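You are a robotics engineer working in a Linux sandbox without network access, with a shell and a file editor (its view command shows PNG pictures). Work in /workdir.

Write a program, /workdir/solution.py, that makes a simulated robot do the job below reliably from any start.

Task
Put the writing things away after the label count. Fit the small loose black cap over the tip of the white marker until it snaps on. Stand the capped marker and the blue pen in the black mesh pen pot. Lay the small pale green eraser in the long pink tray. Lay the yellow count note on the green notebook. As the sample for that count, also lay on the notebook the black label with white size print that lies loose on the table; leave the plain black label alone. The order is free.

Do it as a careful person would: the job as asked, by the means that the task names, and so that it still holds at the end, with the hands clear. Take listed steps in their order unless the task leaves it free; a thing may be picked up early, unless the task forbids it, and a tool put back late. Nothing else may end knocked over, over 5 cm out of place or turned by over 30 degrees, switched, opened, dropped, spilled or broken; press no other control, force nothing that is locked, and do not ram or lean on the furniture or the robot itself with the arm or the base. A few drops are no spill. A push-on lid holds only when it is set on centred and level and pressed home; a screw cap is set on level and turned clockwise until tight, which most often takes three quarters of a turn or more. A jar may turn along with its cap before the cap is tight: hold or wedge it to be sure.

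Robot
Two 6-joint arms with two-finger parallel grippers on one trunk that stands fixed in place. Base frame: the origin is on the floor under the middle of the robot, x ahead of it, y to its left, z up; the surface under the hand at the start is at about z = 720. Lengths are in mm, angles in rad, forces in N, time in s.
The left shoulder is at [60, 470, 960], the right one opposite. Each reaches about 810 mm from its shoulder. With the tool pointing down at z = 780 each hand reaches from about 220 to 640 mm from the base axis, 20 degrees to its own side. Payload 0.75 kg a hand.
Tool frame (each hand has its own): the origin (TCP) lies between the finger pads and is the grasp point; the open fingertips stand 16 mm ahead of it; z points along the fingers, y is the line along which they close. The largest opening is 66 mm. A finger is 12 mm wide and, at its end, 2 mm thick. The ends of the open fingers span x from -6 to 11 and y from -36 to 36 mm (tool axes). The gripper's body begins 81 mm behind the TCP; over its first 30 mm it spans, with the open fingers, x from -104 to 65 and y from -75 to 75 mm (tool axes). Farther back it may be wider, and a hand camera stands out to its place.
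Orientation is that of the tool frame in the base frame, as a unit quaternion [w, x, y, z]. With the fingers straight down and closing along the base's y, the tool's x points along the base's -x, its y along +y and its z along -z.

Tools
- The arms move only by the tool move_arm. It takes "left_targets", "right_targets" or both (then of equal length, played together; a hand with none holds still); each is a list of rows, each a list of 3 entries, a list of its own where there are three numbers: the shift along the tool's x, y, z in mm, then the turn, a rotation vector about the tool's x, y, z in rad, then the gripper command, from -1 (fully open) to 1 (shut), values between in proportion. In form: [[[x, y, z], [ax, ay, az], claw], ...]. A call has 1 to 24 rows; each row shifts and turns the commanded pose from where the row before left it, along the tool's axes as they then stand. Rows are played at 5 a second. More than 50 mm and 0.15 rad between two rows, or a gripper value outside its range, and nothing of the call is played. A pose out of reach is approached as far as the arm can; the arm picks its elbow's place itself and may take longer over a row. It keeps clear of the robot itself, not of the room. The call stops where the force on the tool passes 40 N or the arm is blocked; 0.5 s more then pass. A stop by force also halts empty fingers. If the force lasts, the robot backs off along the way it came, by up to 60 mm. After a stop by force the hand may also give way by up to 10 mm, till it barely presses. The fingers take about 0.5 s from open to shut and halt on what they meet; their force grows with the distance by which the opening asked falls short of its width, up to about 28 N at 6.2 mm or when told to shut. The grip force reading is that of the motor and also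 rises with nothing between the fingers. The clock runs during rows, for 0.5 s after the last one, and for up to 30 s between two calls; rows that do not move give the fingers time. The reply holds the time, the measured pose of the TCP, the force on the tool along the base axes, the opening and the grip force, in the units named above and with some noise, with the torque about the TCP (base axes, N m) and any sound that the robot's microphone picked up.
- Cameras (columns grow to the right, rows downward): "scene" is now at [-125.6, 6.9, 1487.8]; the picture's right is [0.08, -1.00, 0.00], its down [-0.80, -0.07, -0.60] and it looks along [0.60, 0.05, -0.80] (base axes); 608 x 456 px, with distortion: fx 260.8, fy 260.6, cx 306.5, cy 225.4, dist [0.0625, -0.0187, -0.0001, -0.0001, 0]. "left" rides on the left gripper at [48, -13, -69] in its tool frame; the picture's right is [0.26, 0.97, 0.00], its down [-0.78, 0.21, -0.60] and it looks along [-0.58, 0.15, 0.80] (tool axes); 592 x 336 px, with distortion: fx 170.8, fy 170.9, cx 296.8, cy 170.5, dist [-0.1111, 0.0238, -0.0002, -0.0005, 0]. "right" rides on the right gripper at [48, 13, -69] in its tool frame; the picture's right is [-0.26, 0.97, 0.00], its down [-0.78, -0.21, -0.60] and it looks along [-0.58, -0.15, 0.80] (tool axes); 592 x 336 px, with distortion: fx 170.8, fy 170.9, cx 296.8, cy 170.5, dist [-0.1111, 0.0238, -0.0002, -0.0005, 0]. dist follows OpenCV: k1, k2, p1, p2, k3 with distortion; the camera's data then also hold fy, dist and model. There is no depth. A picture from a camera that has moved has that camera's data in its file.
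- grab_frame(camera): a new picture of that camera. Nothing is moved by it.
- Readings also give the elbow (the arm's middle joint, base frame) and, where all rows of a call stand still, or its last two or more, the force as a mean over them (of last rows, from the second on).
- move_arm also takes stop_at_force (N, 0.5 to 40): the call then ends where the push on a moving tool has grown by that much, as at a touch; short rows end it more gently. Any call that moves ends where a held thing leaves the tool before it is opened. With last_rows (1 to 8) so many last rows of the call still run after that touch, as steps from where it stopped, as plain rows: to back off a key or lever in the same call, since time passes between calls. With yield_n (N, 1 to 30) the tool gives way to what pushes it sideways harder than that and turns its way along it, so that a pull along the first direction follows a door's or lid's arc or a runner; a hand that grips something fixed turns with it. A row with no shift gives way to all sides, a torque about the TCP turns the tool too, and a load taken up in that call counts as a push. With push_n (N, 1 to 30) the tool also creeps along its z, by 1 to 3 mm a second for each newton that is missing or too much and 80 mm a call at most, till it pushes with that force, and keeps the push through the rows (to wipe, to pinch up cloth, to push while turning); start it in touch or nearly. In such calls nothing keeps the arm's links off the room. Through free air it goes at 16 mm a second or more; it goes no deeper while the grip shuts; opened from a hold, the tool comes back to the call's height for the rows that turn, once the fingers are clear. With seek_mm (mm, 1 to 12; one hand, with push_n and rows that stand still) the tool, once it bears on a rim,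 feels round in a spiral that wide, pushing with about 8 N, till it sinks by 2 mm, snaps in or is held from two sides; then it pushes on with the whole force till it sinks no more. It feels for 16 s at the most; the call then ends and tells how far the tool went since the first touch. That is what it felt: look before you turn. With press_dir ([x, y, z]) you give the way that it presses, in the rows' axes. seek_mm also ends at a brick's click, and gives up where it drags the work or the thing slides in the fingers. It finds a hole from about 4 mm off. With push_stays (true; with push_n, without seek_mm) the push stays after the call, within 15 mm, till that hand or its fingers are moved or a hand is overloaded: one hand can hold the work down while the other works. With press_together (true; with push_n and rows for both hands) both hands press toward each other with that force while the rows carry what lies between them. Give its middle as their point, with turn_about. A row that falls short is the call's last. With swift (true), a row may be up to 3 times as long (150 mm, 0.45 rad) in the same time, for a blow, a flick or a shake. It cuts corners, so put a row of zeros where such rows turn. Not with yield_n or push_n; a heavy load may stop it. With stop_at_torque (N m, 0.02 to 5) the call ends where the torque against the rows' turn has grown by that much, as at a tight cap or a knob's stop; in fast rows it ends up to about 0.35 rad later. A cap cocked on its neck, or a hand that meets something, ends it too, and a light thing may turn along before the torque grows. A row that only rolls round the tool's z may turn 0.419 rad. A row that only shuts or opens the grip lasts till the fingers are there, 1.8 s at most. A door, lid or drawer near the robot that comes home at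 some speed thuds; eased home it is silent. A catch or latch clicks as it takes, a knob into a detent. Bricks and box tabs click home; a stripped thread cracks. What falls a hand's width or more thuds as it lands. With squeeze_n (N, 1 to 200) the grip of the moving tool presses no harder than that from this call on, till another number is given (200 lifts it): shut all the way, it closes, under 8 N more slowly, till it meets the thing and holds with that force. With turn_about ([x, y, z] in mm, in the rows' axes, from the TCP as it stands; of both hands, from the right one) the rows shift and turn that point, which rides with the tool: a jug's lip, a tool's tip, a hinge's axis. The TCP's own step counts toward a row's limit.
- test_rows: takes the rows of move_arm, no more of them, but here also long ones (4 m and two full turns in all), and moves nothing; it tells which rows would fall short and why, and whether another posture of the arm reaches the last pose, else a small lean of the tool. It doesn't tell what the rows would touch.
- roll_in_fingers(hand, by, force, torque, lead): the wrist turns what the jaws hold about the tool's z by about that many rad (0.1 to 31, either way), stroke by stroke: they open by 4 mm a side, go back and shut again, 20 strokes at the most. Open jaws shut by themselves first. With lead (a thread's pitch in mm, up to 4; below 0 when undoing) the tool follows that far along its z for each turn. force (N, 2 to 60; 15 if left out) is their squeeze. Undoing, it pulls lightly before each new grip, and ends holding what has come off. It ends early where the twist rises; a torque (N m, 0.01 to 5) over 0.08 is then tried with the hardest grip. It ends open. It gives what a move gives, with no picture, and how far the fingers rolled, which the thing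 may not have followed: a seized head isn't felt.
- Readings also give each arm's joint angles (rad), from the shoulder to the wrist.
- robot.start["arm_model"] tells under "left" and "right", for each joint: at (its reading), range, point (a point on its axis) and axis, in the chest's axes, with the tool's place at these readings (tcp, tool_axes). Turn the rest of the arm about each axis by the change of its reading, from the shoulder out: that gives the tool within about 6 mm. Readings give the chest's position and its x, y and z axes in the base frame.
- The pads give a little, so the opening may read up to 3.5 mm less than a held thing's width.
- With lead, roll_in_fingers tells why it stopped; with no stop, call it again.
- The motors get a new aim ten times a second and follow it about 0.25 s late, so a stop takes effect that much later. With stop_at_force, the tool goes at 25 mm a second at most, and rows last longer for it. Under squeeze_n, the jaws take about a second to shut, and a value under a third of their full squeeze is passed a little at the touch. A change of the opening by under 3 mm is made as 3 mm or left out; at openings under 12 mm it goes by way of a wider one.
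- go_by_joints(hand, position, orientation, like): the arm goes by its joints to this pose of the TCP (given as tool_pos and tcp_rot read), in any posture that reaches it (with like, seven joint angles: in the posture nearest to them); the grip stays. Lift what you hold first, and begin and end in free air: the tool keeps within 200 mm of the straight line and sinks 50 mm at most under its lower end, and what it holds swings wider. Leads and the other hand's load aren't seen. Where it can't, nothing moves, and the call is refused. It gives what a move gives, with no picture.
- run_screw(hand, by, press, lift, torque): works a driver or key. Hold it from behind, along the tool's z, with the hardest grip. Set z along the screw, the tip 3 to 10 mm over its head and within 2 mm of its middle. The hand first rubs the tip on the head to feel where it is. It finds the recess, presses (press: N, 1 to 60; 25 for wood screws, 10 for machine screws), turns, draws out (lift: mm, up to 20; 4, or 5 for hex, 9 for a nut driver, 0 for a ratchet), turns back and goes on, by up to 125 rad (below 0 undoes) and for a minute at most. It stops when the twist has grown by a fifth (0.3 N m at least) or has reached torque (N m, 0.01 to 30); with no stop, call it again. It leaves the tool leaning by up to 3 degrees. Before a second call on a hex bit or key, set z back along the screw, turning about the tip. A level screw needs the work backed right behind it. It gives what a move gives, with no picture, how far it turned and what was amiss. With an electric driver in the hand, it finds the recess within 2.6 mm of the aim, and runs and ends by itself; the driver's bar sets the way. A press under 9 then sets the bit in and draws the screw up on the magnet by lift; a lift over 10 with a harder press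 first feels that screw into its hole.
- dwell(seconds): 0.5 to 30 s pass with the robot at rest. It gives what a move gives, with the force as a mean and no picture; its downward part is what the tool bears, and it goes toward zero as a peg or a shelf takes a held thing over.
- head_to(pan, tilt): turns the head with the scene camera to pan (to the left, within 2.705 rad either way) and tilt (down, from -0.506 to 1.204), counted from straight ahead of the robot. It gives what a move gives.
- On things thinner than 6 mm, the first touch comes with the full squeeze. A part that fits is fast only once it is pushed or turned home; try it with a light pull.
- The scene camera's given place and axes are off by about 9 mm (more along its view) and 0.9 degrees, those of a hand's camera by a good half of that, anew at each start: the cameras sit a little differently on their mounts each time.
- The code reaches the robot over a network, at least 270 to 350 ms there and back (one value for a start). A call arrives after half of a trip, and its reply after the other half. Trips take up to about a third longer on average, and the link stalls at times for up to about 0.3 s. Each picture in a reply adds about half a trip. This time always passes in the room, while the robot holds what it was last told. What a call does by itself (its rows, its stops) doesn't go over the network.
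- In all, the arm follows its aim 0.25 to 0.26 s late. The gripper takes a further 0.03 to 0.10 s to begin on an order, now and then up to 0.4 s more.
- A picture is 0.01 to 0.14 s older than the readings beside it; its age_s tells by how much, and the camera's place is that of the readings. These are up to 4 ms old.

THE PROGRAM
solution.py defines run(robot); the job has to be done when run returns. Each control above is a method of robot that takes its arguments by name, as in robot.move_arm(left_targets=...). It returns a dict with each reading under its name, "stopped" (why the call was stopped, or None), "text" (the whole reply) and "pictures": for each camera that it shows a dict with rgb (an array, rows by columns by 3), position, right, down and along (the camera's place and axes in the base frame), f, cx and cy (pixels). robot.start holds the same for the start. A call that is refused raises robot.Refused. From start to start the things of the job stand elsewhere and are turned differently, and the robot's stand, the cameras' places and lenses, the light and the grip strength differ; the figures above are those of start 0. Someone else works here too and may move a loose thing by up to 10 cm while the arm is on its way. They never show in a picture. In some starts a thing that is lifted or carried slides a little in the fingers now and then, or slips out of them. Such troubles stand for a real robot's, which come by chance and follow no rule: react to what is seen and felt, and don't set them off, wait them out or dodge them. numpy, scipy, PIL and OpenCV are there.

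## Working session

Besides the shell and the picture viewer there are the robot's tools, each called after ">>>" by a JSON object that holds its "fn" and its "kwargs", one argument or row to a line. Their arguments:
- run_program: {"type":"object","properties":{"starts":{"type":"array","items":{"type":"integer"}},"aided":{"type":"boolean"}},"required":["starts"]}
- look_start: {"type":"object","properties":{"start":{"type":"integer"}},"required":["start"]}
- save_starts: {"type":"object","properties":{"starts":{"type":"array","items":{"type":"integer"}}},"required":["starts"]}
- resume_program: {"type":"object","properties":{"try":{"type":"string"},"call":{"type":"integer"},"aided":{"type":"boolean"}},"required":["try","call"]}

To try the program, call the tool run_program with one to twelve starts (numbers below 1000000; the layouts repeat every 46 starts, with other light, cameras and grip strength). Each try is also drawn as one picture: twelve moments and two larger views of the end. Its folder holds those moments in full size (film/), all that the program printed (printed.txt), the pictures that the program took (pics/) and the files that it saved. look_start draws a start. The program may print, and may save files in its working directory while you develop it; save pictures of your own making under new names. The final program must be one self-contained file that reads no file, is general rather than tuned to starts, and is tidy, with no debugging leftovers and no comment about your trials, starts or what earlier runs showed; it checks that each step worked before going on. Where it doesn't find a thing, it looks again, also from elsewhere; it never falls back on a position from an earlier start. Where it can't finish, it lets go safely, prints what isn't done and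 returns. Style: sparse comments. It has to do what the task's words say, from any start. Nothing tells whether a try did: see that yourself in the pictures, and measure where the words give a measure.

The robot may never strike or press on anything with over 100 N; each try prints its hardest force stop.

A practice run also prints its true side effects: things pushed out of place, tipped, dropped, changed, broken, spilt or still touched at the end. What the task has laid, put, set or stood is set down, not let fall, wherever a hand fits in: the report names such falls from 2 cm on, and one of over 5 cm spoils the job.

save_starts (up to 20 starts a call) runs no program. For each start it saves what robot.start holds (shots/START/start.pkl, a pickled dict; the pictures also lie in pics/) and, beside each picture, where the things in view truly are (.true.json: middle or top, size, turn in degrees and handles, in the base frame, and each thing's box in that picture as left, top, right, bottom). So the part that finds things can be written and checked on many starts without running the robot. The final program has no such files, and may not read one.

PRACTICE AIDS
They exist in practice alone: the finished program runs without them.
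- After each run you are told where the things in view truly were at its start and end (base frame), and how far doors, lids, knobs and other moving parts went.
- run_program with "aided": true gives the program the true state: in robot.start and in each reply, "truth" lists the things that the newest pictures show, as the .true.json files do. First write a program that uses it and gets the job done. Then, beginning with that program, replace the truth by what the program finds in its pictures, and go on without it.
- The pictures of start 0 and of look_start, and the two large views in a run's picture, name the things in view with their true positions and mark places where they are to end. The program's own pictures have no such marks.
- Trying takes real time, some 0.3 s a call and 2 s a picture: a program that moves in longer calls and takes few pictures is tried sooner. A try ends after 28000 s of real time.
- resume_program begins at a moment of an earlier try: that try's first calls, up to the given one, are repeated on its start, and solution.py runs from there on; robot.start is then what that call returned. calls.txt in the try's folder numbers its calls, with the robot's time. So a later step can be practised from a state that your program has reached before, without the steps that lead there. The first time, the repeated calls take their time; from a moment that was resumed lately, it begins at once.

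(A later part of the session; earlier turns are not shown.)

```bash
cd /workdir; cat src/p1_geo.py src/p2_arm.py
```

```text
"""Tidy the writing things after the label count.

Both arms are first calibrated against the table from their own pictures. All
poses are then true base-frame poses of the point between the fingertips.
"""
import collections
import contextlib
import copy
import functools
import itertools

import cv2
import numpy as np
from scipy.ndimage import map_coordinates
from scipy.optimize import least_squares
from scipy.spatial import cKDTree
from scipy.spatial.transform import Rotation

TABLE = 720.0
OPEN = 66.0
TIP = np.array([3.4, 0.0, 16.0])  # between the fingertips, in the tool frame
BODY = 97.0  # from the fingertips back to the gripper's body
X, Y, Z = np.eye(3)


class Trouble(Exception):
    """A step did not work out."""


class Blocked(Trouble):
    """A step is out of reach, or there is no room for it yet."""


# ---------------------------------------------------------------- geometry

def norm(v):
    return float(np.linalg.norm(v))


def unit(v):
    return np.asarray(v, float) / max(norm(v), 1e-9)


def rot(v):
    return cv2.Rodrigues(np.asarray(v, float))[0]


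def rotvec(R):
    return Rotation.from_matrix(R).as_rotvec()


def heading(angle):
    return np.array([np.cos(angle), np.sin(angle), 0.0])


def bearing(v):
    return float(np.arctan2(v[1], v[0]))


def level(v):
    return np.array([v[0], v[1], 0.0])


def at_height(p, z):
    return np.array([p[0], p[1], z], float)


def downward(yaw=0.0, lean=0.0, toward=0.0):
    """Fingers down, turned by yaw, then leaning to point toward a bearing."""
    return rot(lean * np.cross(heading(toward), Z)) @ rot(yaw * Z) @ np.diag([-1.0, 1.0, -1.0])


def frame(x, z):
    """Axes with the first along x and the last as near to z as can be."""
    y = unit(np.cross(z, x))
    return np.c_[unit(x), y, np.cross(unit(x), y)]


def corners(xs, ys, zs):
    return np.array(list(itertools.product(xs, ys, zs)), float)


def ramp(x, low, high):
    return np.clip((x - low) / (high - low), 0, 1)


def turn_onto(a, b):
    axis = np.cross(a, b)
    return rot(unit(axis) * np.arctan2(norm(axis), np.dot(a, b)))


class View:
    """A picture with its camera's lens and pose."""

    def __init__(self, pic):
        self.rgb = pic["rgb"]
        self.p = np.array(pic["position"], float)
        u, _, vt = np.linalg.svd(np.array([pic["right"], pic["down"], pic["along"]], float).T)
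        self.R = u @ vt
        self.f = np.array([pic["f"], pic.get("fy", pic["f"])], float)
        self.c = np.array([pic["cx"], pic["cy"]], float)
        self.dist = np.array(pic.get("dist", np.zeros(5)), float)
        self.clear = np.ones(self.rgb.shape[:2], np.uint8)

    def within(self, p, R):
        """The same picture, with its pose told in another frame."""
        view = copy.copy(self)
        view.p, view.R, view.colours, view.light = R.T @ (self.p - p), R.T @ self.R, self.colours, self.light
        return view

    def distort(self, n):
        k1, k2, p1, p2, k3 = self.dist
        x, y = n[..., 0], n[..., 1]
        r2 = x * x + y * y
        g = 1 + np.minimum(r2, 6) * (k1 + np.minimum(r2, 6) * (k2 + np.minimum(r2, 6) * k3))
        return np.stack([x * g + 2 * p1 * x * y + p2 * (r2 + 2 * x * x),
                         y * g + p1 * (r2 + 2 * y * y) + 2 * p2 * x * y], -1)

    def project(self, points):
        q = (np.asarray(points, float) - self.p) @ self.R
        n = np.clip(q[..., :2] / np.maximum(q[..., 2:], 1e-3), -20, 20)
        return self.distort(n) * self.f + self.c

    def ray(self, uv):
        t = (np.asarray(uv, float) - self.c) / self.f
        n = t.copy()
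        for _ in range(20):
            n += 0.8 * (t - self.distort(n))
        return np.concatenate([n, np.ones_like(n[..., :1])], -1) @ self.R.T

    def sample(self, points, image=None, how=cv2.INTER_LINEAR):
        uv = self.project(points).astype(np.float32)
        return cv2.remap(self.rgb if image is None else image, uv[..., 0], uv[..., 1], how)

    def sees(self, points):
        return self.sample(points, self.clear, cv2.INTER_NEAREST) > 0

    def hide(self, pieces):
        """Mask what these convex bodies cover."""
        covered = np.zeros_like(self.clear)
        for piece in pieces:
            piece = piece[(piece - self.p) @ self.R[:, 2] > 5]
            if len(piece) > 2:
                outline = cv2.convexHull(np.clip(self.project(piece), -9999, 9999).astype(np.int32))
                cv2.fillConvexPoly(covered, outline, 1)
        self.clear[grow(covered, 2)] = 0

    def light(self):
        """The picture, smoothed, in units of the wood's brightness."""
        rgb = cv2.GaussianBlur(self.rgb.astype(np.float32), (0, 0), 0.7)
        wood = rgb[woody(rgb)][:, 0]
        return rgb / np.float32(np.clip(np.percentile(wood, 65), 110, 210) if len(wood) > 500 else 155)

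    def colours(self):
        """How well each pixel fits each colour."""
        r, g, b = np.moveaxis(self.light + np.float32(0.02), -1, 0)
        u, v = np.log(g / r), np.log(b / g)
        dark = ramp(np.maximum(r, b) - 0.5 * np.clip(u, -0.5, 0), 0.66, 0.46)
        grey = ramp(u + v, -0.85, -0.5) * ramp(u, -0.5, -0.36) * ramp(g, 0.85, 0.62)
        glare = ramp(u, -0.16, -0.08)
        return {"white": ramp(u, -0.26, -0.14) * ramp(u, 0.12, 0.04) * ramp(v, -0.36, -0.2) * ramp(g, 0.45, 0.65),
                "yellow": ramp(u, -0.38, -0.26) * ramp(u, 0.2, 0.08) * ramp(v - 0.28 * glare, -0.5, -0.8),
                "green": ramp(u, 0.08, 0.22) * ramp(v, -0.18, -0.3),
                "teal": ramp(u, 0.2, 0.35) * ramp(v, -0.3, -0.2) * ramp(v, 0.2, 0.1),
                "mint": ramp(u, -0.06, 0.07) * ramp(u, 0.38, 0.28) * ramp(v, -0.36, -0.24)
                * ramp(v, 0.15, 0.05) * ramp(g, 0.4, 0.6),
                "blue": ramp(u, -0.25, -0.05) * ramp(v, 0.08, 0.25),
                "pink": ramp(u, -0.45, -0.62) * ramp(v, -0.15, 0.05),
                "black": np.maximum(dark, grey) * ramp(u, 0.3, 0.15),
                "wood": ramp(u, -0.2, -0.32) * ramp(v, -0.15, -0.3) * ramp(r, 0.2, 0.35)}


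def woody(rgb):
    r, g, b = np.moveaxis(rgb.astype(np.float32), -1, 0)
    return (r > 1.17 * g + 3) & (g > 1.06 * b) & (r > 35)


def grid(x0, x1, y0, y1, step, z=TABLE):
    x, y = np.meshgrid(np.arange(x0, x1, step), np.arange(y0, y1, step), indexing="ij")
    return np.stack([x, y, np.full(x.shape, float(z))], -1)


def disc(radius):
    return cv2.getStructuringElement(cv2.MORPH_ELLIPSE, (2 * int(radius) + 1,) * 2)


def grow(mask, radius):
    return cv2.dilate(mask.astype(np.uint8), disc(radius)) > 0


def shrink(mask, radius):
    return cv2.erode(mask.astype(np.uint8), disc(radius)) > 0


# ---------------------------------------------------------------- arms

def finger_pieces(width, length=BODY):
    """Corners of convex pieces of both fingers, in the fingertip frame."""
    cuts = [b for b in (0, 15, 30, 45, 60, BODY) if b <= length]
    return [np.array([[x, side * (width / 2 + min(y, 42)), -b] for b in ends
                      for x in (-5.1 - 0.33 * b, 5.1 + 0.21 * b)
                      for y in (0.09 * b, 1 + 0.42 * b + 1.1 * max(0, b - 30))])
            for side in (-1, 1) for ends in zip(cuts, cuts[1:])]


def hand_pieces(width):
    """Fingers, camera, rail, motor and wrist."""
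    return finger_pieces(width) + [corners((20, 62), (-28, 28), (-78, -135)),
                                   corners((-33, 15), (-76, 76), (-BODY, -150)),
                                   corners((-119, -30), (-28, 28), (-BODY, -185)),
                                   corners((-55, 50), (-50, 50), (-135, -240))]


@functools.lru_cache(None)
def hand_points(width):
    """Points spread through the hand, in the fingertip frame."""
    cloud = []
    for piece in hand_pieces(width):
        t = np.linspace(0, 1, 3 if np.ptp(piece, axis=0).max() < 70 else 6)
        mix = np.c_[1 - t, t]
        cloud.append(np.einsum("ai,bj,ck,ijkd->abcd", mix, mix, mix, piece.reshape(2, 2, 2, 3)).reshape(-1, 3))
    return np.vstack(cloud)


class Arm:
    """Kinematics, error model and motion of one arm."""

    # joint offsets, shift and turn of the base and of the tool, sag of four joints
    SPREAD = np.r_[[0.03] * 6, [3.0] * 3, [0.01] * 3, [1.0] * 3, [0.008] * 3, 0.002, 0.003, 0.01, 0.01]
    # how far a joint trails its aim, going up and going down
    FRICTION = [[0.003, -0.006, 0.002, 0.002, 0.002, 0.002], [-0.003, -0.04, -0.01, -0.002, -0.005, -0.002]]
    STIFFNESS = np.array([200.0, 160.0, 200.0, 80.0, 80.0, 80.0])  # N m / rad

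    def __init__(self, robot, side):
        self.robot, self.side = robot, side
        self.sign = 1 if side == "left" else -1
        model = robot.start["arm_model"][side]
        point, at = np.array(model["point"]), np.array(model["at"])
        self.shoulder = point[1] + robot.start["chest position"]
        upper = point[3] - point[1]
        self.links = norm(upper), norm(point[5] - point[3]), norm(np.array(model["tcp"]) - point[5])
        self.bend = np.arctan2(upper[:2] @ heading(-self.sign * at[0])[:2], upper[2]) - at[1]
        self.limits = np.array(model["range"])[[0, 1, 3, 4, 5, 6]]
        self.errors = np.zeros(len(self.SPREAD))
        self.senses = np.array([-self.sign, 1, 1, -self.sign, 1, -self.sign])
        self.partner, self.snapped, self.adrift = None, False, True
        self.take(robot.start)
        self.aim, self.goal = self.q.copy(), self.q.copy()
        self.drive, self.offset, self.lead = np.zeros(6), np.zeros(6), np.array(self.FRICTION)
        self.opening, self.load = self.width, None
        view = View(robot.start["pictures"][side])
        p, R = self.forward(self.q)
        self.given_mount = R.T @ (view.p - p), R.T @ view.R
        self.mount = self.given_mount[0] - TIP, self.given_mount[1]

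    def take(self, reply):
        q = np.array(reply[self.side + "_joint angles"])[[0, 1, 3, 4, 5, 6]] * self.senses
        p = self.forward(q)[0]
        J = np.array([self.forward(q + 1e-4 * step)[0] - p for step in np.eye(6)]).T / 1e-4
        self.q = q + np.linalg.pinv(J) @ (reply[self.side + "_tool_pos"] - p)
        self.width = reply[self.side + "_grip_width"]
        self.grip = reply[self.side + "_grasp_force"]
        self.force = np.array(reply[self.side + "_force"])
        self.snapped |= "heard: snap" in reply["text"]
        self.reply = reply

    def forward(self, q):
        base = rot(q[0] * Z)
        fore = base @ rot((q[1] + q[2]) * Y)
        R = fore @ rot(q[3] * Z) @ rot(q[4] * Y) @ rot(q[5] * Z)
        upper = base @ [np.sin(q[1] + self.bend), 0, np.cos(q[1] + self.bend)]
        return self.shoulder + self.links[0] * upper + self.links[1] * fore[:, 2] + self.links[2] * R[:, 2], R

    def inverse(self, p, R, near=None):
        """Joints for a pose as the motors read it, and the reach left over."""
        a, b, c = self.links
        w = p - c * R[:, 2] - self.shoulder
        d = min(norm(w), a + b - 1e-3)
        elbow = np.arccos(np.clip((d * d - a * a - b * b) / (2 * a * b), -1, 1))
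        upper = np.arctan2(norm(w[:2]), w[2]) - np.arctan2(b * np.sin(elbow), a + b * np.cos(elbow))
        M = (rot(bearing(w) * Z) @ rot((upper + elbow) * Y)).T @ R
        wrist = np.array([np.arctan2(M[1, 2], M[0, 2]), np.arccos(np.clip(M[2, 2], -1, 1)),
                          np.arctan2(M[2, 1], -M[2, 0])])
        if near is not None:
            both = np.array([wrist, wrist * [1, -1, 1] + [np.pi, 0, np.pi]])
            both = (both - near[3:] + np.pi) % (2 * np.pi) - np.pi
            wrist = near[3:] + both[np.argmin(np.abs(both).sum(1))]
        return np.r_[bearing(w), upper - self.bend, elbow + self.bend, wrist], a + b - norm(w)

    def pose(self, q=None, errors=None):
        """True pose of the fingertips at these joint readings."""
        q = self.q if q is None else q
        e = self.errors if errors is None else errors
        fore = q[1] + q[2]
        hand = 0.9 * (np.sin(fore) * np.cos(q[4]) + np.cos(fore) * np.sin(q[4]) * np.cos(q[3]))
        load = np.array([7 * np.sin(q[1] + self.bend) + 4 * np.sin(fore) + hand, 4 * np.sin(fore) + hand,
                         -0.9 * np.sin(fore) * np.sin(q[4]) * np.sin(q[3]),
                         0.9 * (np.sin(fore) * np.cos(q[4]) * np.cos(q[3]) + np.cos(fore) * np.sin(q[4]))])
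        p, R = self.forward(q + e[:6] + np.r_[0, e[18:] * (load - [8, 4, 0, 0]), 0])
        B = rot(e[9:12])
        return self.shoulder + e[6:9] + B @ (p + R @ (TIP + e[12:15]) - self.shoulder), B @ R @ rot(e[15:18])

    def solve(self, p, R, near=None, spare=4.0):
        """Joint readings that truly put the fingertips at this pose, or None."""
        rp, rR = p - R @ TIP, R
        for _ in range(4):
            q, left = self.inverse(rp, rR, near)
            if left < -40:
                return None
            near = q
            (tp, tR), (fp, fR) = self.pose(q), self.forward(q)
            rR = R @ tR.T @ fR
            rp = p + R @ tR.T @ (fp - tp)
        q, left = self.inverse(rp, rR, near)
        inside = np.all(q > self.limits[:, 0] + 0.06) and np.all(q < self.limits[:, 1] - 0.06)
        return q if inside and left > spare and q[4] > 0.2 else None

    def camera(self, q=None, errors=None):
        p, R = self.pose(q, errors)
        return p + R @ self.mount[0], R @ self.mount[1]

    def hold(self, thing):
        """Take this to be where the held thing is now."""
        p, R = self.pose()
        self.load = thing.at(R.T @ (thing.p - p), R.T @ thing.R)

    def held(self, q=None):
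        p, R = self.pose(q)
        return self.load.at(p + R @ self.load.p, R @ self.load.R)

    def pose_for(self, thing):
        """Pose of the hand that puts its load there."""
        R = thing.R @ self.load.R.T
        return thing.p - R @ self.load.p, R

    def pieces(self):
        p, R = self.pose()
        return [p + piece @ R.T for piece in hand_pieces(self.width)]

    def look(self):
        view = View(self.robot.grab_frame(camera=self.side)["pictures"][self.side])
        R = view.R @ self.given_mount[1].T
        view.q = self.q = self.inverse(view.p - R @ self.given_mount[0], R, self.q)[0]
        view.arm, view.width = self, self.width
        self.locate(view)
        return view

    def locate(self, view):
        """Give a picture of this hand its true pose, and mask the fingers in it."""
        view.p, view.R = self.camera(view.q)
        p, R = self.pose(view.q)
        view.clear[:] = 1
        links = [corners((-30, -5), side * (view.width / 2 + np.array([6, y])), (-55, -85))
                 for side in (-1, 1) for y in (40, 75)]
        view.hide([p + piece @ R.T for piece in finger_pieces(view.width, 60) + links])

    def rows(self, aims, openings):
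        rows, (p, R) = [], self.forward(self.aim)
        for q, opening in zip(aims, openings):
            p1, R1 = self.forward(q)
            claw = float(np.clip(1 - 2 * opening / OPEN, -1, 1))
            rows.append([(R.T @ (p1 - p)).tolist(), rotvec(R.T @ R1).tolist(), claw])
            p, R = p1, R1
        return rows

    def send(self, aims, openings=None, **options):
        """Command these joint aims. Returns why the call stopped, if it did."""
        openings = [self.opening] * len(aims) if openings is None else openings
        self.opening = openings[-1]
        steps = [(q, opening) for before, aim, opening in zip([self.aim] + list(aims), aims, openings)
                 for q in self.between(before, aim, 48.0, 0.145)]
        for k in range(0, len(steps), 24):
            aims, openings = zip(*steps[k:k + 24])
            reply = self.robot.move_arm(**{self.side + "_targets": self.rows(aims, openings)}, **options)
            self.take(reply)
            self.partner.take(reply)
            self.aim = aims[-1].copy()
            why = reply["stopped"] or ("out of reach" if "out of reach" in reply["text"] else None)
            if why:
                self.aim, self.drive, self.adrift = self.q.copy(), np.zeros(6), True
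                self.resync()
                return why
        return None

    def anchor(self):
        """Rows are relative: make sure, in free air, that they start from the aim that is assumed here."""
        p, R = self.forward(self.aim)
        turn = np.roll(Rotation.from_matrix(R).as_quat(), 1)
        with contextlib.suppress(self.robot.Refused):
            self.take(self.robot.go_by_joints(hand=self.side, position=p.tolist(), orientation=turn.tolist(),
                                              like=list(self.reply[self.side + "_joint angles"])))
            self.adrift = False

    def resync(self):
        """Plan on from where the arm really is."""
        self.goal, self.offset = self.q.copy(), np.clip(self.aim - self.q, *self.lead[::-1])

    def follow(self, path, rest=1, push=None, **options):
        """Go along a path of joint vectors, leading each joint by its friction."""
        aims, before, start = [], self.goal, self.q.copy()
        for q in path:
            way = np.where(abs(q - before) > 0.0005, np.sign(q - before), self.drive)
            self.offset = np.where(way != self.drive, np.where(way > 0, *self.lead), self.offset)
            self.drive, before = way, q
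            aims.append(q + self.offset + (0 if push is None else self.leaning(push, q)))
        self.goal = path[-1].copy()
        why = self.send(aims + aims[-1:] * rest, **options)
        if push is None and not why:
            lag = np.clip(self.aim - self.q, -0.08, 0.08)
            known = ((self.q - start) * self.drive > 0.003) | ((self.goal - self.q) * self.drive > 0.001)
            self.offset = np.where(known, lag, self.offset)
            if norm(level(self.pose()[0] - self.shoulder)) > 330:  # shoulder and elbow also sag
                ways = np.array([self.drive > 0, self.drive < 0])
                self.lead[:, 1:3] = np.where(known & ways, lag, self.lead)[:, 1:3]
        return why

    def between(self, q0, q1, step=30.0, turn=0.115):
        for n in itertools.count(1):
            path = np.linspace(q0, q1, n + 1)
            poses = [self.forward(q) for q in path]
            if all(norm(a[0] - b[0]) < step and np.trace(a[1].T @ b[1]) > 1 + 2 * np.cos(turn)
                   for a, b in zip(poses, poses[1:])):
                return list(path[1:])

    def straight(self, p, R=None, step=25.0, start=None):
        """Joint path along a straight line, or None."""
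        q = self.goal if start is None else start
        p0, R0 = self.pose(q)
        turn = rotvec(R0.T @ (R0 if R is None else R))
        n = int(max(norm(p - p0) / step, norm(turn) / 0.09)) + 1
        path = []
        for t in np.arange(1, n + 1) / n:
            q = self.solve(p0 + t * (p - p0), R0 @ rot(t * turn), q, spare=0.5)
            if q is None:
                return None
            path.append(q)
        return path

    def line(self, p, R=None, step=25.0, **options):
        path = self.straight(np.asarray(p, float), R, step)
        if path is None:
            raise Trouble(f"the {self.side} hand can't reach")
        return self.follow(path, **options)

    def jacobian(self, q):
        p, R = self.pose(q)
        moved = [self.pose(q + 1e-4 * step) for step in np.eye(6)]
        return np.array([np.r_[p1 - p, rotvec(R1 @ R.T)] for p1, R1 in moved]).T / 1e-4

    def settle(self, within=0.8, tries=4, slack=Z, roll=0.03):
        """Nudge the fingertips onto the goal, sparing the joints that stick most."""
        goal = self.goal.copy()
        p1, R1 = self.pose(goal)
        care = np.eye(6) * ([1.0] * 3 + [45.0] * 3)
        care[:3, :3] -= 0.7 * np.outer(slack, slack)
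        care[3:, 3:] += (1.2 / roll - 45) * np.outer(R1[:, 0], R1[:, 0])
        for k in range(tries + 1):
            p, R = self.pose()
            miss = care @ np.r_[p1 - p, rotvec(R1 @ R.T)]
            if norm(miss[:3]) < within and norm(miss[3:]) < 1.2 or k == tries:
                break
            J, options = care @ self.jacobian(self.q), []
            for used in itertools.product((0, 1), repeat=3):
                used = np.r_[used, 1, 1, 1]
                step = np.linalg.solve((J * used).T @ (J * used) + 200 * np.eye(6), (J * used).T @ miss)
                turning = used[:3] * np.where(step * self.drive < 0, 1, 0.1)[:3]
                options.append((norm(J @ step - miss) + turning @ [0.3, 3.0, 1.2], len(options), step))
            step = min(options)[2]
            step[abs(step) < 0.0012] = 0
            self.goal, self.offset = self.q.copy(), self.aim - self.q
            if self.follow([self.q + step]):
                return False
        self.goal, self.offset = goal, self.aim - goal
        return norm(miss[:3]) < 2 * within

    def leaning(self, force, q):
        """Change of the joint aims that pushes with this force and moves nothing."""
        return self.jacobian(q)[:3].T @ force / 1000 / self.STIFFNESS

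    def press(self, force, steps=3, **options):
        step = self.leaning(force, self.q)
        return self.send([self.aim + step * min(k / steps, 1) for k in range(1, steps + 2)], **options)

    def lift_off(self, height=8.0):
        """Rise by the shoulder alone, so that nothing drags while it sticks."""
        rise = np.array([0, -1, 0, 0, 0.5, 0]) * height / norm((self.pose()[0] - self.shoulder)[:2])
        self.goal = self.q.copy()
        self.offset = np.where(np.arange(6) == 1, self.aim - self.q, np.clip(self.aim - self.q, *self.lead[::-1]))
        for _ in range(4):
            z = self.pose()[0][2]
            self.follow([self.goal + rise * k / 3 for k in (1, 2, 3)])
            self.goal = self.q.copy()
            if self.pose()[0][2] > z + 0.4 * height:
                break

    def fingers(self, opening, steps=1, rest=2, **options):
        openings = list(np.linspace(min(self.width, OPEN), opening, steps + 1)[1:]) + [opening] * rest
        return self.send([self.aim] * len(openings), openings, **options)
```

```bash
cd /workdir; sed -n 320,450p src/p6_jobs.py
```

```text
    def cross_grips(self, thing, places=(0,), pitches=range(-40, 41, 10), rolls=(0, 8, -8, 15, -15),
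                    skews=range(-30, 31, 15)):
        """Grips across a lying thing. A skew grip turns it as the fingers shut, which needs room."""
        others = [other for other in self.things.values() if other.kind not in (thing.kind, *SHEETS)]
        for place, skew in itertools.product(places, np.radians(skews)):
            p = at_height(thing.along(place), thing.bottom + max(1.7, thing.high[2] - 4.2))
            shaft = p + np.linspace(thing.low[0] - place, thing.high[0] - place, 9)[:, None] * (rot(skew * Z) @ thing.axis)
            if not skew or all(other.distance(shaft).min() > 12 for other in others):
                for cost, p, R in leaning_grips(p, rot(skew * Z) @ thing.R[:, 1], pitches, rolls):
                    yield cost + 0.08 * abs(place) + 20 * abs(skew), p, R

    def any_grips(self, thing):
        if thing.kind == "cap":
            yield from self.cap_grips(thing)
        elif thing.kind == "eraser":
            yield from self.cross_grips(thing)
            for cost, p, R in self.cross_grips(thing.at(thing.p, rot(np.pi / 2 * Z) @ thing.R)):
                yield cost + 6, p, R
        else:
            yield from self.cross_grips(thing, np.linspace(-0.45, 0.45, 5) * thing.high[0])

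    def fetch(self, arm, kind, grips):
        """Pick a thing up; if that is too awkward, one hand first moves it to a better place."""
        for _ in range(2):
            with contextlib.suppress(Blocked):
                return self.pick(arm, kind, grips)
            thing = self.need(kind)
            for mover in sorted(self.arms, key=lambda arm: norm(thing.p - arm.shoulder)):
                with contextlib.suppress(Blocked):
                    if not mover.load:
                        self.pick(mover, kind, self.any_grips)
                        break
            else:
                break
            self.lay_down(mover, arm)
        self.pick(arm, kind, grips)

    # -------- eraser

    def eraser(self):
        def targets():
            tray = self.things["tray"]
            rested = self.rested["eraser"]
            for place, turn, tilt in itertools.product(np.arange(-180, 181, 20), ROUND, (0, 0.15, -0.15)):
                R = rot((bearing(tray.axis) - bearing(rested[:, 0]) + turn) * Z) @ rested
                p = at_height(tray.along(place), TABLE + 8.5 + 9 * abs(tilt))
                yield (3 * abs(np.sin(turn)) + 20 * abs(tilt) + 0.003 * norm(p - self.right.pose()[0]),
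                       self.right.load.at(p, rot(tilt * tray.axis) @ R))

        self.need("eraser", "tray")
        self.fetch(self.right, "eraser", self.any_grips)
        self.set_down(self.right, targets, "tray")
        self.confirm("eraser", self.right)

    # -------- note and label

    def bow_grips(self, sheet):
        """Grips on two opposite edges. Bowed one way and then the other, paper would crumple."""
        ways = sheet.R.T[:2 if sheet.kind == "note" else 1]
        if self.nipped[sheet.kind]:
            ways = [max(ways, key=lambda way: abs(way @ self.nipped[sheet.kind][-1]))]
        for way in ways:
            yield from leaning_grips(at_height(sheet.p, sheet.bottom + 2), way, [0])

    def approach(self, arm, kind, *args, **options):
        pose = super().approach(arm, kind, *args, **options)
        if kind == "label" and not self.printed:
            label = self.things.pop(kind)
            face = label.p + grid(-11, 11.5, -4.5, 5, 0.5, 0) @ label.R.T
            blue = self.last_view.sample(face, self.last_view.light)[..., 2]
            self.printed = np.percentile(blue, 97) > 1.35 * np.median(blue)
            if not self.printed:
                self.leave.append(label)
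                raise Trouble("this label is the plain one")
            self.things[kind] = label
        return pose

    def slide(self, kind):
        """Slide a sheet with the fingertips toward where the left hand can take it."""
        sheet = self.things[kind]
        size, width = sheet.high[0] + 4, round(sheet.high[0] * 0.8)
        room = self.clearance(self.left, 2 * size, [kind], alone=True)

        def awkward(p):
            gap = max(room(p, R) for cost, p, R in self.bow_grips(sheet.at(p)) if cost == 0)
            return max(0, norm(level(p - self.left.shoulder)) - 550) + 3 * np.clip(25 - gap, 0, 35)

        def touches(sheet):
            for yaw, lean in itertools.product(ROUND, (0, 10, 20, 30, -10, -20, -30)):
                p, closing = at_height(sheet.p, TABLE + 2.5), rot(yaw * Z) @ sheet.axis
                for cost, p, R in leaning_grips(p, closing, [lean], both_ways=False):
                    yield cost + abs(np.sin(yaw)), p, R

        goals = self.spots()
        goals = goals[np.linalg.norm(goals - sheet.p, axis=1) < 260]
        ways = np.linspace(at_height(sheet.p, TABLE), goals, 20)[3:]
        goals = goals[self.gap(ways, [kind]).min(0) > min(size + 8, self.gap(sheet.p, [kind]) - 2)]
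        now = awkward(sheet.p)
        ranked = sorted((awkward(p) + 0.08 * norm(p - sheet.p), k) for k, p in enumerate(goals))
        arms = sorted(self.arms, key=lambda arm: norm(sheet.p - arm.shoulder))
        for (cost, k), arm in itertools.product(ranked[:12] + ranked[12::5], arms):
            shift = level(goals[k] - sheet.p)
            if cost > now - 8:
                break
            try:
                self.choose(arm, touches(sheet), width, [kind], (42 * Z, shift), alone=True)
            except Blocked:
                continue
            self.park(arm.partner)
            p, R = self.approach(arm, kind, touches, width, via=[shift])
            if norm(self.things[kind].p - sheet.p) < 10:
                self.lower(arm, p, R)
                arm.press(-7 * Z)
                self.check(arm, arm.line(p + shift - Z, R, step=9, push=-7 * Z))
                self.things[kind] = self.things[kind].at(self.things[kind].p + level(arm.pose()[0] - p))
                arm.lift_off()
                arm.line(p + shift + 42 * Z, R)
                self.refind(kind, [self.look(arm)])
            return
        raise Blocked(f"there is no way to slide the {kind}")

    def sheet(self, kind):
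        def targets():
            book, load = self.things["notebook"], self.left.load
            for x, y in itertools.product(np.arange(-36, 37, 18), np.arange(-60, 61, 20)):
                p = at_height(book.p + book.R @ [x, y, 0], book.bottom + 13 + 5)
                apart = self.gap(p, [kind, "notebook"]) - load.high[0]
                for turn in ROUND:
                    yield (0.02 * np.hypot(x, y) + 20 * ramp(apart, 30, 0) + 1 - np.cos(turn),
                           load.at(p, rot(turn * Z) @ self.rested[kind]))
```

```bash
cd /workdir; cat src/p5_desk.py; cat dev/t.py; cat /tmp/caps.py /tmp/captr.py
```

```text
# ---------------------------------------------------------------- the desk

DECK = box((-200, 182), (-600, 600), (600, 845))  # the robot's own, with the margin that it keeps
# fingertip position, then yaw, lean and its bearing in degrees, for the left hand; the right one mirrors it
SURVEY = [(300, 250, 870, 0, 0, 0), (380, 100, 870, -50, 10, -50), (300, 40, 860, -110, 25, -80),
          (330, 0, 870, 60, 10, -70), (380, 60, 860, 100, 35, -60), (290, 160, 900, 50, 15, 100),
          (400, 150, 870, -10, 0, 0)]
PARK = (240, 470, 960, 0, 0, 0)


def station(arm, place):
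    mirror = np.array([1, arm.sign, 1, arm.sign, 1, arm.sign])
    return (mirror * place)[:3].astype(float), downward(*np.radians(mirror * place)[3:])


def around(p, within):
    return np.repeat(p[:2], 2) + within * np.array([-1, 1, -1, 1])


def best_views(views, thing, count=4):
    def sight(view):
        seen = view.sees(np.vstack(thing.pieces())[None]).mean()
        return (0.1 + seen) * (view.p[2] - TABLE) / norm(view.p - thing.p) ** 2
    return sorted(views, key=sight)[-count:]


class Desk:
    """What lies where, and how the hands get about."""

    def __init__(self, robot):
        self.robot = robot
        self.arms = self.left, self.right = Arm(robot, "left"), Arm(robot, "right")
        self.left.partner, self.right.partner = self.right, self.left
        self.things, self.fixed, self.leave = {}, [DECK], []
        self.doubt, self.dice = 0.0, np.random.default_rng(0)  # to vary the choices after a failure
        self.near = self.back = self.end = self.head = self.last_view = None

    def look(self, arm=None, focus=None):
        """A picture in which the robot is masked; with a focus, only its parts that could hide that point."""
        view = arm.look() if arm else View(self.robot.grab_frame(camera="scene")["pictures"]["scene"])
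        if not arm and self.head:
            view.p, view.R = self.head
        self.mask(view, arm, np.inf if focus is None else norm(focus - view.p) + 25)
        view.hands = {each: each.pose() for each in self.arms}
        self.last_view = view
        return view

    def mask(self, view, arm, depth=np.inf):
        view.hide([corners((x, x + 60), (y, y + 60), (833,)) for x in (-20, 40, 100) for y in range(-600, 600, 60)])
        view.hide([piece for other in self.arms if other is not arm for piece in other.pieces()
                   if norm(piece.mean(0) - view.p) < depth])

    def swing(self, arm, place):
        arm.follow(arm.between(arm.goal, arm.solve(*station(arm, place))), rest=2)

    def survey(self):
        """Calibrate on the table, and learn where it ends and where the clutter begins."""
        self.robot.head_to(pan=0.0, tilt=0.98)
        for arm in self.arms:
            arm.anchor()
            arm.opening = OPEN
            self.swing(arm, PARK)
        views = [self.look()]
        for arm in self.arms:
            own = []
            for place in SURVEY:
                self.swing(arm, place)
                own.append(arm.look())
            self.swing(arm, PARK)
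            fit_mount(arm, own)
            for view in own:
                arm.locate(view)
                self.mask(view, arm)
            views += own
        calibrate(self.arms, views)
        self.head = views[0].p, views[0].R
        self.measure(views)
        return views

    def measure(self, views):
        points = grid(120, 720, -520, 200, 4)
        wood = np.median(top_view(views, points, ["wood"]), 1) > 0.5
        _, labels, stats, _ = cv2.connectedComponentsWithStats(np.uint8(top_view(views, points, ["teal"]) > 0.5))
        if len(stats) < 2 or not wood.any():
            raise Trouble("the table wasn't recognised")
        mat = points[labels == 1 + stats[1:, 4].argmax()]
        self.near = points[wood.argmax(), 0, 0]
        self.back = min(np.percentile(mat[:, 0], 2), self.near + 325)
        strip = grid(self.near + 20, self.back, 200, 640, 4)
        bare = np.mean(top_view(views, strip, ["wood", "green"]) > 0.5, 0) > 0.25
        self.end = strip[0, np.flatnonzero(np.r_[True, bare[1:]])[-1], 1]
        self.fence(np.percentile(mat[:, 1], 98))

    def fence(self, left):
        """Keep out of the tubs and bags that stand behind and beside the cutting mat."""
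        self.fixed += [box((self.back + 10, 1100), (left + 220, 600), (TABLE, TABLE + 74)),
                       box((self.back + 75, 1100), (-900, 600), (TABLE, TABLE + 74)),
                       box((self.back + 30, 1100), (-900, left - 130), (TABLE, TABLE + 103)),
                       box((self.back + 110, 1100), (-900, left - 40), (TABLE, TABLE + 280))]

    def obstacles(self, ignore=()):
        return self.fixed + [thing for name, thing in self.things.items() if name not in ignore]

    def clearance(self, arm, width, ignore=(), alone=False, bare=False):
        """A function that tells the room around the hand and its load at a pose."""
        obstacles, other = [thing for thing in self.obstacles(ignore) if thing.high[2] > 1], arm.partner
        p, R = station(other, PARK) if alone else other.pose()
        partner = cKDTree(p + hand_points(round(other.width)) @ R.T)
        hand = hand_points(round(width))
        upper = np.flatnonzero(hand[:, 2] < -25)
        if arm.load and not bare:
            ends = np.vstack(arm.load.pieces())
            hand = np.vstack([hand, ends[::3], np.linspace(arm.load.along(arm.load.low[0]),
                                                           arm.load.along(arm.load.high[0]), 12)])

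        def room(p, R):
            points = p + hand @ R.T
            return min(points[upper, 2].min() - TABLE, partner.query(points, distance_upper_bound=60)[0].min() - 8,
                       *(thing.distance(points).min() for thing in obstacles))
        return room

    def choose(self, arm, options, width, ignore=(), via=(45 * Z,), **how):
        """Of (cost, position, orientation) the cheapest that has reach and room, also when shifted by via."""
        room, best = self.clearance(arm, width, ignore, **how), (np.inf, None)
        options = [(cost + self.doubt * self.dice.random(), p, R) for cost, p, R in options]
        for cost, p, R in sorted(options, key=lambda option: option[0]):
            if cost > best[0]:
                break
            if norm(level(p - 216 * R[:, 2] - arm.shoulder)) > 600:
                continue
            q = arm.solve(p, R)
            if q is None or any(arm.solve(p + shift, R, q) is None for shift in via):
                continue
            gap = min(room(p + t * shift, R) for shift in via for t in np.linspace(0, 1, 2 + int(norm(shift) / 25)))
            cost += 12 * ramp(gap, 18, 3) ** 2 + 4 * ramp(q[1], 1.06, 1.16) + 3 * ramp(q[4], 0.5, 0.2)
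            cost += 4 * ramp(abs(q[5]), 2.6, 3.0)
            if gap > 3 and cost < best[0]:
                best = cost, (p, R)
        if best[1] is None:
            raise Blocked(f"no room or reach for the {arm.side} hand")
        return best[1]

    def travel(self, arm, p, R, ignore=(), **options):
        """Go to a pose by the lowest way that has room."""
        goal = arm.solve(np.asarray(p, float), R)
        if goal is None:
            raise Blocked(f"the {arm.side} hand can't reach")
        room = self.clearance(arm, max(arm.opening, arm.width), ignore)

        def raised(q, z):
            p, R = arm.pose(q)
            inward = unit(level(arm.shoulder - p))
            paths = (arm.straight(at_height(p + pull * inward, max(z, p[2])), R, 30, q) for pull in (0, 30, 70, 120))
            return next(filter(None, paths), [q])

        def margin(path):
            poses = [arm.pose(q) for q in path]
            return min(min(room(p, R), arm.held(q).bottom - TABLE + 10 if arm.load else 99)
                       for (p, R), q in zip(poses, path))

        ways = []
        for z in TABLE + np.array([40, 70, 110, 150, 190, 240, 290]):
            up, down = raised(arm.goal, z), raised(goal, z)[::-1]
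            across = arm.between(up[-1], down[0])
            ways.append((margin(across), len(ways), up + up[-1:] + across + down + [goal]))
            if ways[-1][0] > 22:
                break
        gap, _, path = max(ways)
        if gap < 3:
            raise Blocked(f"no free way for the {arm.side} hand")
        self.check(arm, arm.follow(path, **options))

    def check(self, arm, why=None):
        if why:
            raise Trouble(f"the {arm.side} arm stopped: {why}")

    def visit(self, arm, place):
        p, R = station(arm, place)
        if self.clearance(arm, max(arm.opening, arm.width))(p, R) < 15:
            raise Blocked(f"no room for the {arm.side} hand")
        self.travel(arm, p, R)

    def park(self, arm):
        if norm(arm.pose()[0] - station(arm, PARK)[0]) > 30:
            self.visit(arm, PARK)
        if arm.adrift:
            arm.anchor()

    def find(self, kind, views, area=None, floor=TABLE, upright=False, ignore=()):
        """The best fit of a thing in an area of the bare table or another floor, or None."""
        model = resting(kind, floor, upright)
        zone = np.array([self.near + 12, self.back + 50, -620, self.end - 10])
        if area is not None:
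            zone = np.c_[np.maximum(zone[::2], area[::2]), np.minimum(zone[1::2], area[1::2])].ravel()
        ignore = (kind, *ignore) + (() if kind in ("label", "cap") else ("note",))
        others = self.leave + [thing for name, thing in self.things.items() if name not in ignore]
        fits = []
        for score, guess in search(model, views, zone, 4 if kind in FIXTURES else 2, others):
            if score > 0.1:
                fits.append(guess.fit_either_way(best_views(views, guess)))
                fits[-1].score = score
        return max((fit for fit in fits if fit.merit > (0.55 if kind in FIXTURES else 0.68)),
                   key=lambda fit: fit.merit, default=None)

    def refind(self, kind, views, within=125):
        """Look for a thing around where it was. Tells how far it has moved."""
        old = self.things[kind]
        new = old.fit_either_way(views)
        if new.match < 0.75:
            found = self.find(kind, views, around(old.p, within), old.bottom, old.upright)
            if found and (found.match > new.match + 0.08 or new.match < 0.45):
                new = found
            elif new.match < 0.45:
                raise Trouble(f"the {kind} isn't where it was")
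        self.things[kind] = new
        return norm(new.p - old.p) + 0.5 * new.high[0] * norm(new.axis - old.axis)

    def approach(self, arm, kind, grips, width, rise=42.0, via=()):
        """Bring the open fingers over a thing, and return the pose for the grip."""
        for _ in range(4):
            old = self.things[kind]
            p, R = self.choose(arm, grips(old), width, [kind], (rise * Z, *via))
            arm.opening = width
            self.travel(arm, p + rise * Z, R)
            if self.refind(kind, [self.look(arm)]) < 7:
                new = self.things[kind]
                turn = new.R @ old.R.T
                return new.p + turn @ (p - old.p), turn @ R
        raise Trouble(f"the {kind} keeps moving")

    def lower(self, arm, p, R, last=9.0):
        self.check(arm, arm.line(p + last * Z, R, step=12))
        arm.settle(1.0)
        self.check(arm, arm.line(p, R, step=4))
        arm.settle(1.0, tries=2)
        if arm.pose()[0][2] > p[2] + 4:
            raise Trouble(f"something is under the {arm.side} hand")


def leaning_grips(p, closing, pitches, rolls=(0,), both_ways=True):
    """Options for fingertips just over p that close along a level direction."""
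    for flip, pitch, roll in itertools.product((1, -1) if both_ways else (1,), np.radians(pitches), np.radians(rolls)):
        R = frame(flip * np.cross(closing, -Z), -Z) @ rot(roll * X) @ rot(pitch * Y)
        low_corner = -7 * R[2, 0] * level(R[:, 0]) - 5 * (abs(np.sin(pitch)) + abs(np.sin(roll))) * Z
        yield 6 * abs(pitch) + 25 * abs(roll), p - low_corner, R


#TRACE
def true_off(d,r):
    m,c=r.truth['marker pen'],r.truth['marker cap']; v=np.array(c['centre'])-m['centre']
    return f'v {v} |{norm(v):.1f}| vt {np.degrees(np.arccos(v[2]/norm(v))):.0f} tilts {m["tilt"]} {c["tilt"]}'
def run(robot):
    ROB[0]=r=Rec(robot); d=quick(r,Tidy); d.printed=True; rng=np.random.default_rng(1); left,right=d.arms
    s=int(robot.start['left_tool_pos'][0]*10)%3
    try:
        for a in d.arms: a.anchor(); a.opening=OPEN; d.swing(a,PARK)
        for a in d.arms:
            for place in SURVEY[:3]+[PARK]: d.swing(a,place)
        d.fetch(left,'marker',d.offering_grips)
        for want in (0.4,0,-0.4):
            d.doubt=0
            def grips(cap):
                for c,p,R in d.cap_grips(cap): yield c*0.3+40*abs(R[2,0]-want),p,R
            d.park(left)
            d.pick(right,'cap',grips); log('LEAN',right.load.axis)
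            for k in range(3):
                d.meet(SEAT,right.width); d.aim_cap(); ok=d.push_cap_home(); log('RESULT',want,ok,d.to_go(),true_off(d,r))
                if ok:
                    for x in (5,10,15,20,25,35): d.line_up(SEAT+x,step=3); log('pull',x,d.to_go(),right.width,true_off(d,r))
                    d.line_up(SEAT+70)
                d.doubt=2
            d.doubt=0; d.park(left); d.lay_down(right); d.refind('cap',[d.look(right)])
    except Trouble as e: log('FAIL',e)
    finally: r.dump()
import sys,re,glob
for f in sorted(sum([glob.glob(f'runs/{r}_*/dbg.txt') for r in sys.argv[1:]],[])):
    out=None; print(f)
    for l in open(f):
        w=l.split()[1:]
        if not w: continue
        if w[0] in('FAIL','LEAN','STOP'): print(l.rstrip()[:150])
        if w[0]=='push_cap_home': out=[l.split('|')[0][1:]]; continue
        if out is not None:
            if w[0]=='in': out.append(f'{float(w[2]):.0f}/{float(w[3]):.1f}'+('*' if w[4]=='True' else ''))
            elif w[0]=='push': out.append(f'F{w[1]}:{float(w[2]):.0f}/{float(w[3]):.1f}'+('*' if w[4]=='True' else ''))
            elif w[0] in('meet','withdraw','recover','RESULT'): print('  ',*out,w[0],*w[-6:]*(w[0]=='RESULT')); out=None
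import sys; sys.path.insert(0,'/workdir/dev')
from off import *
run,a,b=sys.argv[1],int(sys.argv[2]),int(sys.argv[3])
r=Replay(run); d=Tidy(r); c=pickle.load(open(f'/workdir/runs/{run}/cal.pkl','rb'))
for x in d.arms: x.errors,x.mount=c[x.side]
for i,(n,kw,rep) in enumerate(r.log):
    if 'left_tool_pos' in rep:
        for x in d.arms: x.take(rep)
    if a<=i+1<=b and n!='grab_frame':
        T={t['name']:t for t in rep.get('truth') or [] if 'centre' in t}
        s=f'{i+1} {"".join(k[0] for k in kw if "targets" in k)} L{d.left.pose()[0]} R{d.right.pose()[0]} qR{np.round(d.right.q*1000).astype(int)} w{d.right.width}'
        if 'marker pen' in T and 'marker cap' in T:
            m,k=T['marker pen'],T['marker cap']; v=np.array(k['centre'])-m['centre']; ax=-d.right.pose()[1][:,2]
            s+=f' v{v} |{norm(v):.1f}| vt{np.degrees(np.arccos(v[2]/norm(v))):.0f} tilts {m["tilt"]} {k["tilt"]}'
        print(s,*[l for l in rep['text'].split('\n') if 'heard' in l])
```

```bash
cd /workdir; cat src/p4_things.py; cat dev/full.py dev/mk.py
```

```text
# ---------------------------------------------------------------- things

def rod(colour, *profile):
    """A round part along x, from pairs of place and radius."""
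    ring = np.linspace(0, 2 * np.pi, 24, endpoint=False)
    return colour, np.array([[x, r * np.cos(a), r * np.sin(a)] for x, r in profile for a in ring])


def block(colour, *size):
    return colour, corners(*[(-s / 2, s / 2) for s in size])


SHAPES = {
    "marker": [rod("white", (-64.5, 6.7), (38, 6.7)), rod("white", (38, 5.3), (47, 5.3), (57, 3.2)),
               rod("black", (57, 1.8), (64.5, 0.9))],
    "capped marker": [rod("white", (-64.5, 6.7), (38, 6.7)), rod("black", (38, 7), (71, 7))],
    "pen": [rod("blue", (-19, 4.8), (60, 4.8)), rod("black", (-56, 4.8), (-19, 4.8)),
            rod("white", (-71, 0.8), (-56, 3.8)), rod("white", (60, 2.3), (71, 2.3))],
    "cap": [rod("black", (-16.5, 7), (16.5, 7))],
    "pot": [rod("black", (-49, 40), (-43, 40)), rod("black", (46, 40), (49, 40))],
    "eraser": [block("mint", 23.5, 9.5, 7)],
    "note": [block("yellow", 45, 44, 0.6)],
    "label": [block("black", 25, 14, 0.6)],
    "notebook": [block("green", 150, 208, 13)],
    "tray": [block("pink", 420, 43, 11)],
}
FIXTURES = ("notebook", "tray", "pot")
# mixes of red, green and blue that drop at a part's edge
CONTRAST = {"white": (0, 0, 1), "yellow": (0, 1, -0.35), "green": (-1, 1, 0), "mint": (-0.6, 1, 0),
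            "blue": (-0.6, 0, 1), "pink": (0, -1, 1), "black": (-0.6, -0.4, 0)}
ON_TABLE = np.array([[15, 0, 0, 0, 0, 0], [0, 15, 0, 0, 0, 0], [0, 0, 0, 0, 0, 0.3]])


def outward(tangents):
    return tangents[:, ::-1] * [1, -1] / (np.linalg.norm(tangents, axis=1)[:, None] + 1e-9)


class Thing:
    """A body of convex parts at a pose."""

    def __init__(self, kind, p, R=np.eye(3), parts=None):
        self.kind, self.p, self.R = kind, np.asarray(p, float), R
        self.parts = parts or SHAPES[kind]
        points = np.vstack([points for _, points in self.parts])
        self.low, self.high = points.min(0), points.max(0)
        self.round, self.colour = len(points) > 8, self.parts[0][0]
        self.painted = np.vstack([points for colour, points in self.parts if colour == self.colour])
        self.match = self.score = 0.0

    @property
    def axis(self):
        return self.R[:, 0]

    @property
    def upright(self):
        return abs(self.axis[2]) > 0.9

    @property
    def merit(self):
        return self.match + 0.5 * self.score

    def at(self, p, R=None):
        return Thing(self.kind, p, self.R if R is None else R, self.parts)

    def along(self, x):
        return self.p + x * self.axis

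    @property
    def bottom(self):
        return float(np.vstack(self.pieces())[:, 2].min())

    def pieces(self):
        return [self.p + points @ self.R.T for _, points in self.parts]

    def distance(self, points):
        q = np.abs((points - self.p) @ self.R - (self.high + self.low) / 2)
        half = (self.high - self.low) / 2
        q = np.stack([q[..., 0], np.hypot(q[..., 1], q[..., 2])], -1) - half[:2] if self.round else q - half
        return np.linalg.norm(np.maximum(q, 0), axis=-1) + np.minimum(q.max(-1), 0)

    def outline(self, view):
        """Points of its silhouette in a view, with their outward normals and colours."""
        eye = (view.p - self.p) @ self.R
        facing = frame(np.clip(eye, self.low, self.high) - eye + 1e-6, (0.3, 0.5, 0.8))

        def flat(points):
            q = (points - eye) @ facing
            return np.float32(170 * q[:, 1:] / np.maximum(q[:, :1], 1e-3))

        hulls = [points[cv2.convexHull(flat(points), returnPoints=False).ravel()] for _, points in self.parts]
        for (colour, _), hull in zip(self.parts, hulls):
            ring = np.vstack([hull, hull[:1]])
            arc = np.r_[0, np.cumsum(np.linalg.norm(np.diff(ring, axis=0), axis=1))]
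            local = np.stack([np.interp(np.linspace(0, arc[-1], 500), arc, c) for c in ring.T], -1)
            here = view.project(self.p + local @ self.R.T)
            t = np.diff(here, axis=0)
            length = np.linalg.norm(t, axis=1) + 1e-9
            run = np.cumsum(length * np.all(abs(here[1:] - view.c) < view.c, 1))
            count = int(min(run[-1] / 2.5, 90))
            rows = np.searchsorted(run, (np.arange(count) + 0.5) * run[-1] / max(count, 1))
            beyond = flat(local[rows]) + outward(flat(local[rows + 1]) - flat(local[rows]))
            for (paint, _), other in zip(self.parts, hulls):
                nearer = norm(other.mean(0) - eye) < norm(hull.mean(0) - eye)
                if other is not hull and self.kind != "pot" and (paint == colour or nearer):
                    edge = flat(other)
                    free = np.array([cv2.pointPolygonTest(edge, spot, False) < 0 for spot in beyond.tolist()], bool)
                    rows, beyond = rows[free], beyond[free]
            yield colour, local[rows], here[rows], outward(t[rows])

    def edges(self, view, reach):
        """Its outline's points, where the view shows the edge for each, and how clearly."""
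        found = []
        for colour, local, here, normals in self.outline(view):
            steps = np.arange(-reach, reach + 0.1, 0.25)
            probe = (here[:, None] + steps[:, None] * normals[:, None]).astype(np.float32)
            if len(probe):
                def read(image, shift, how=cv2.INTER_LINEAR):
                    return cv2.remap(image, (probe + shift * normals[:, None]).astype(np.float32), None, how)
                drop = (read(view.light, -0.9) - read(view.light, 0.9)) @ CONTRAST[colour]
                clear = read(view.clear, 0, cv2.INTER_NEAREST) > 0
                drop *= clear * (0.3 + 0.7 * read(view.colours[colour], -1.8))
                best = np.argmax(drop * (1 - 0.4 * (steps / reach) ** 2), 1)
                rows = np.flatnonzero(clear[:, abs(steps) < 2.1].all(1))
                found.append((local[rows], probe[rows, best[rows]], normals[rows],
                              ramp(drop[rows, best[rows]], 0.015, 0.06)))
        return [np.concatenate(column) for column in zip(*found)] if found else None

    def fit(self, views, freedom=ON_TABLE, reaches=(6, 4, 2.5)):
        """The thing, moved onto its outline in the views. Rows of freedom are likely shifts and turns."""
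        def moved(x):
            return self.at(self.p + (x @ freedom)[:3], rot((x @ freedom)[3:]) @ self.R)

        def misses(x):
            p, R = self.p + (x @ freedom)[:3], rot((x @ freedom)[3:]) @ self.R
            return np.concatenate([((view.project(p + local @ R.T) - spots) * normals).sum(1)
                                   for view, (local, spots, normals, _) in seen])

        x = np.zeros(len(freedom))
        for reach in reaches:
            seen = [(view, e) for view in views if (e := moved(x).edges(view, reach)) and len(e[0])]
            if not seen:
                return self.at(self.p)
            clearly = np.concatenate([e[3] for _, e in seen])
            for _ in range(4):
                r = misses(x)
                J = np.array([misses(x + 0.01 * d) - r for d in np.eye(len(x))]).T / 0.01
                w = clearly / (1 + (3.5 * r / reach) ** 2)
                x = x - np.linalg.solve((J.T * w) @ J + np.eye(len(x)), (J.T * w) @ r + x)
        thing = moved(x)
        thing.match = float(np.sum(clearly * np.exp(-(misses(x) / 1.6) ** 2)) / max(len(clearly), 12))
        return thing

    def fit_either_way(self, views):
        """Like fit, but a lying stick is also tried end for end."""
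        guesses = [self]
        if len(self.parts) > 1 and not self.upright:
            ends = self.painted[:, 0].min() + self.painted[:, 0].max()
            guesses.append(self.at(self.along(ends), rot(np.pi * Z) @ self.R))
        return max((guess.fit(views) for guess in guesses), key=lambda thing: thing.match)


def box(xs, ys, zs):
    low, high = np.array([xs, ys, zs], float).T
    return Thing("box", (low + high) / 2, parts=[block("black", *(high - low))])


def top_view(views, points, colours, unseen=0.0):
    """Share of some colours at these points, the nearer and steeper views counting more."""
    total, weight = 1e-12 * unseen, 1e-12
    for view in views:
        rays = view.p - points
        w = view.sees(points) * np.maximum(rays[..., 2], 0) ** 3 / np.sum(rays * rays, -1) ** 2.25
        share = view.sample(points, np.max([view.colours[colour] for colour in colours], 0))
        total, weight = total + w * share, weight + w
    return (total / weight).astype(np.float32)


def search(model, views, area, step, others=()):
    """Places in an area where the model, turned about the vertical, shows its colour; the best first."""
    size = model.high[1] if model.upright else norm(model.high[:2] - model.low[:2]) / 2
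    half = int((size + 9) / step)
    bounds = np.add(area, np.array([-1, 1, -1, 1]) * half * step)
    layers = []
    for z in model.p[2] + (np.array([0.9, 0, -0.9]) * model.high[0] if model.upright else np.zeros(1)):
        points = grid(*bounds, step, z)
        taken = np.any([other.distance(points) < 3 for other in others], 0)
        layers.append(top_view(views, points, [model.colour]) * ~taken)
    ground = top_view(views, points, {"wood", "yellow", "pink", "green", "teal"} - {model.colour}, 0.8)
    ground[taken | (model.kind in FIXTURES)] = 1
    turns = np.linspace(0, np.pi, 1 if model.upright else int(np.clip(size / 1.7, 12, 48)), endpoint=False)
    scores = []
    for turn in turns:
        flat = (model.painted @ (rot(turn * Z) @ model.R).T)[:, 1::-1] / step + half
        body = np.zeros((2 * half + 1,) * 2, np.float32)
        cv2.fillConvexPoly(body, cv2.convexHull(np.int32(8 * flat)), 1, shift=3)
        rim = np.float32(grow(body, 8 / step) & ~grow(body, 2 / step))
        scores.append(cv2.filter2D(np.mean(layers, 0), -1, body / body.sum() - rim / rim.sum())
                      * ramp(cv2.filter2D(ground, -1, rim / rim.sum()), 0.45, 0.8))
    scores = np.array(scores)[:, half:-half, half:-half]
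    best, points = scores.max(0), points[half:-half, half:-half]
    for _ in range(4):
        i, j = np.unravel_index(best.argmax(), best.shape)
        yield float(best[i, j]), model.at(at_height(points[i, j], model.p[2]),
                                          rot(turns[scores[:, i, j].argmax()] * Z) @ model.R)
        best[np.linalg.norm(points - points[i, j], axis=-1) < 12 + size / 2] = -1


def resting(kind, floor=TABLE, upright=False):
    """A model of a thing as it rests on a surface."""
    thing = Thing(kind, np.zeros(3), frame(Z, X) if upright else np.eye(3))
    return thing.at((floor - thing.bottom) * Z)


#TRACE
run0=run
def run(robot):
    ROB[0]=robot=Rec(robot)
    try: run0(robot)
    finally: robot.dump()
_cal=calibrate
def calibrate(arms,views):
    r=_cal(arms,views); log('calib',r)
    pickle.dump({**{a.side:(a.errors,a.mount) for a in arms},'scene':(views[0].p,views[0].R)},open('cal.pkl','wb')); return r
import sys,glob,pickle,base64,os
# mk.py [test file] [calibration runs...]
s=''.join(open(f).read() for f in sorted(glob.glob('/workdir/src/p*.py')))
if len(sys.argv)>1:
    s+=open('/workdir/dev/dbg.py').read()
    C=[]
    for r in sys.argv[2:]:
        C.append((pickle.load(open(f'/workdir/runs/{r}/log.pkl','rb'))['start']['left_tool_pos'],pickle.load(open(f'/workdir/dev/{r}.cal','rb'))))
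    s+=f"import base64\nCALS=pickle.loads(base64.b64decode({base64.b64encode(pickle.dumps(C))!r}))\n"
    s+=open(sys.argv[1]).read().replace('#TRACE',open('/workdir/dev/trace.py').read())
open('/workdir/solution.py','w').write(s.rstrip()+'\n')
```

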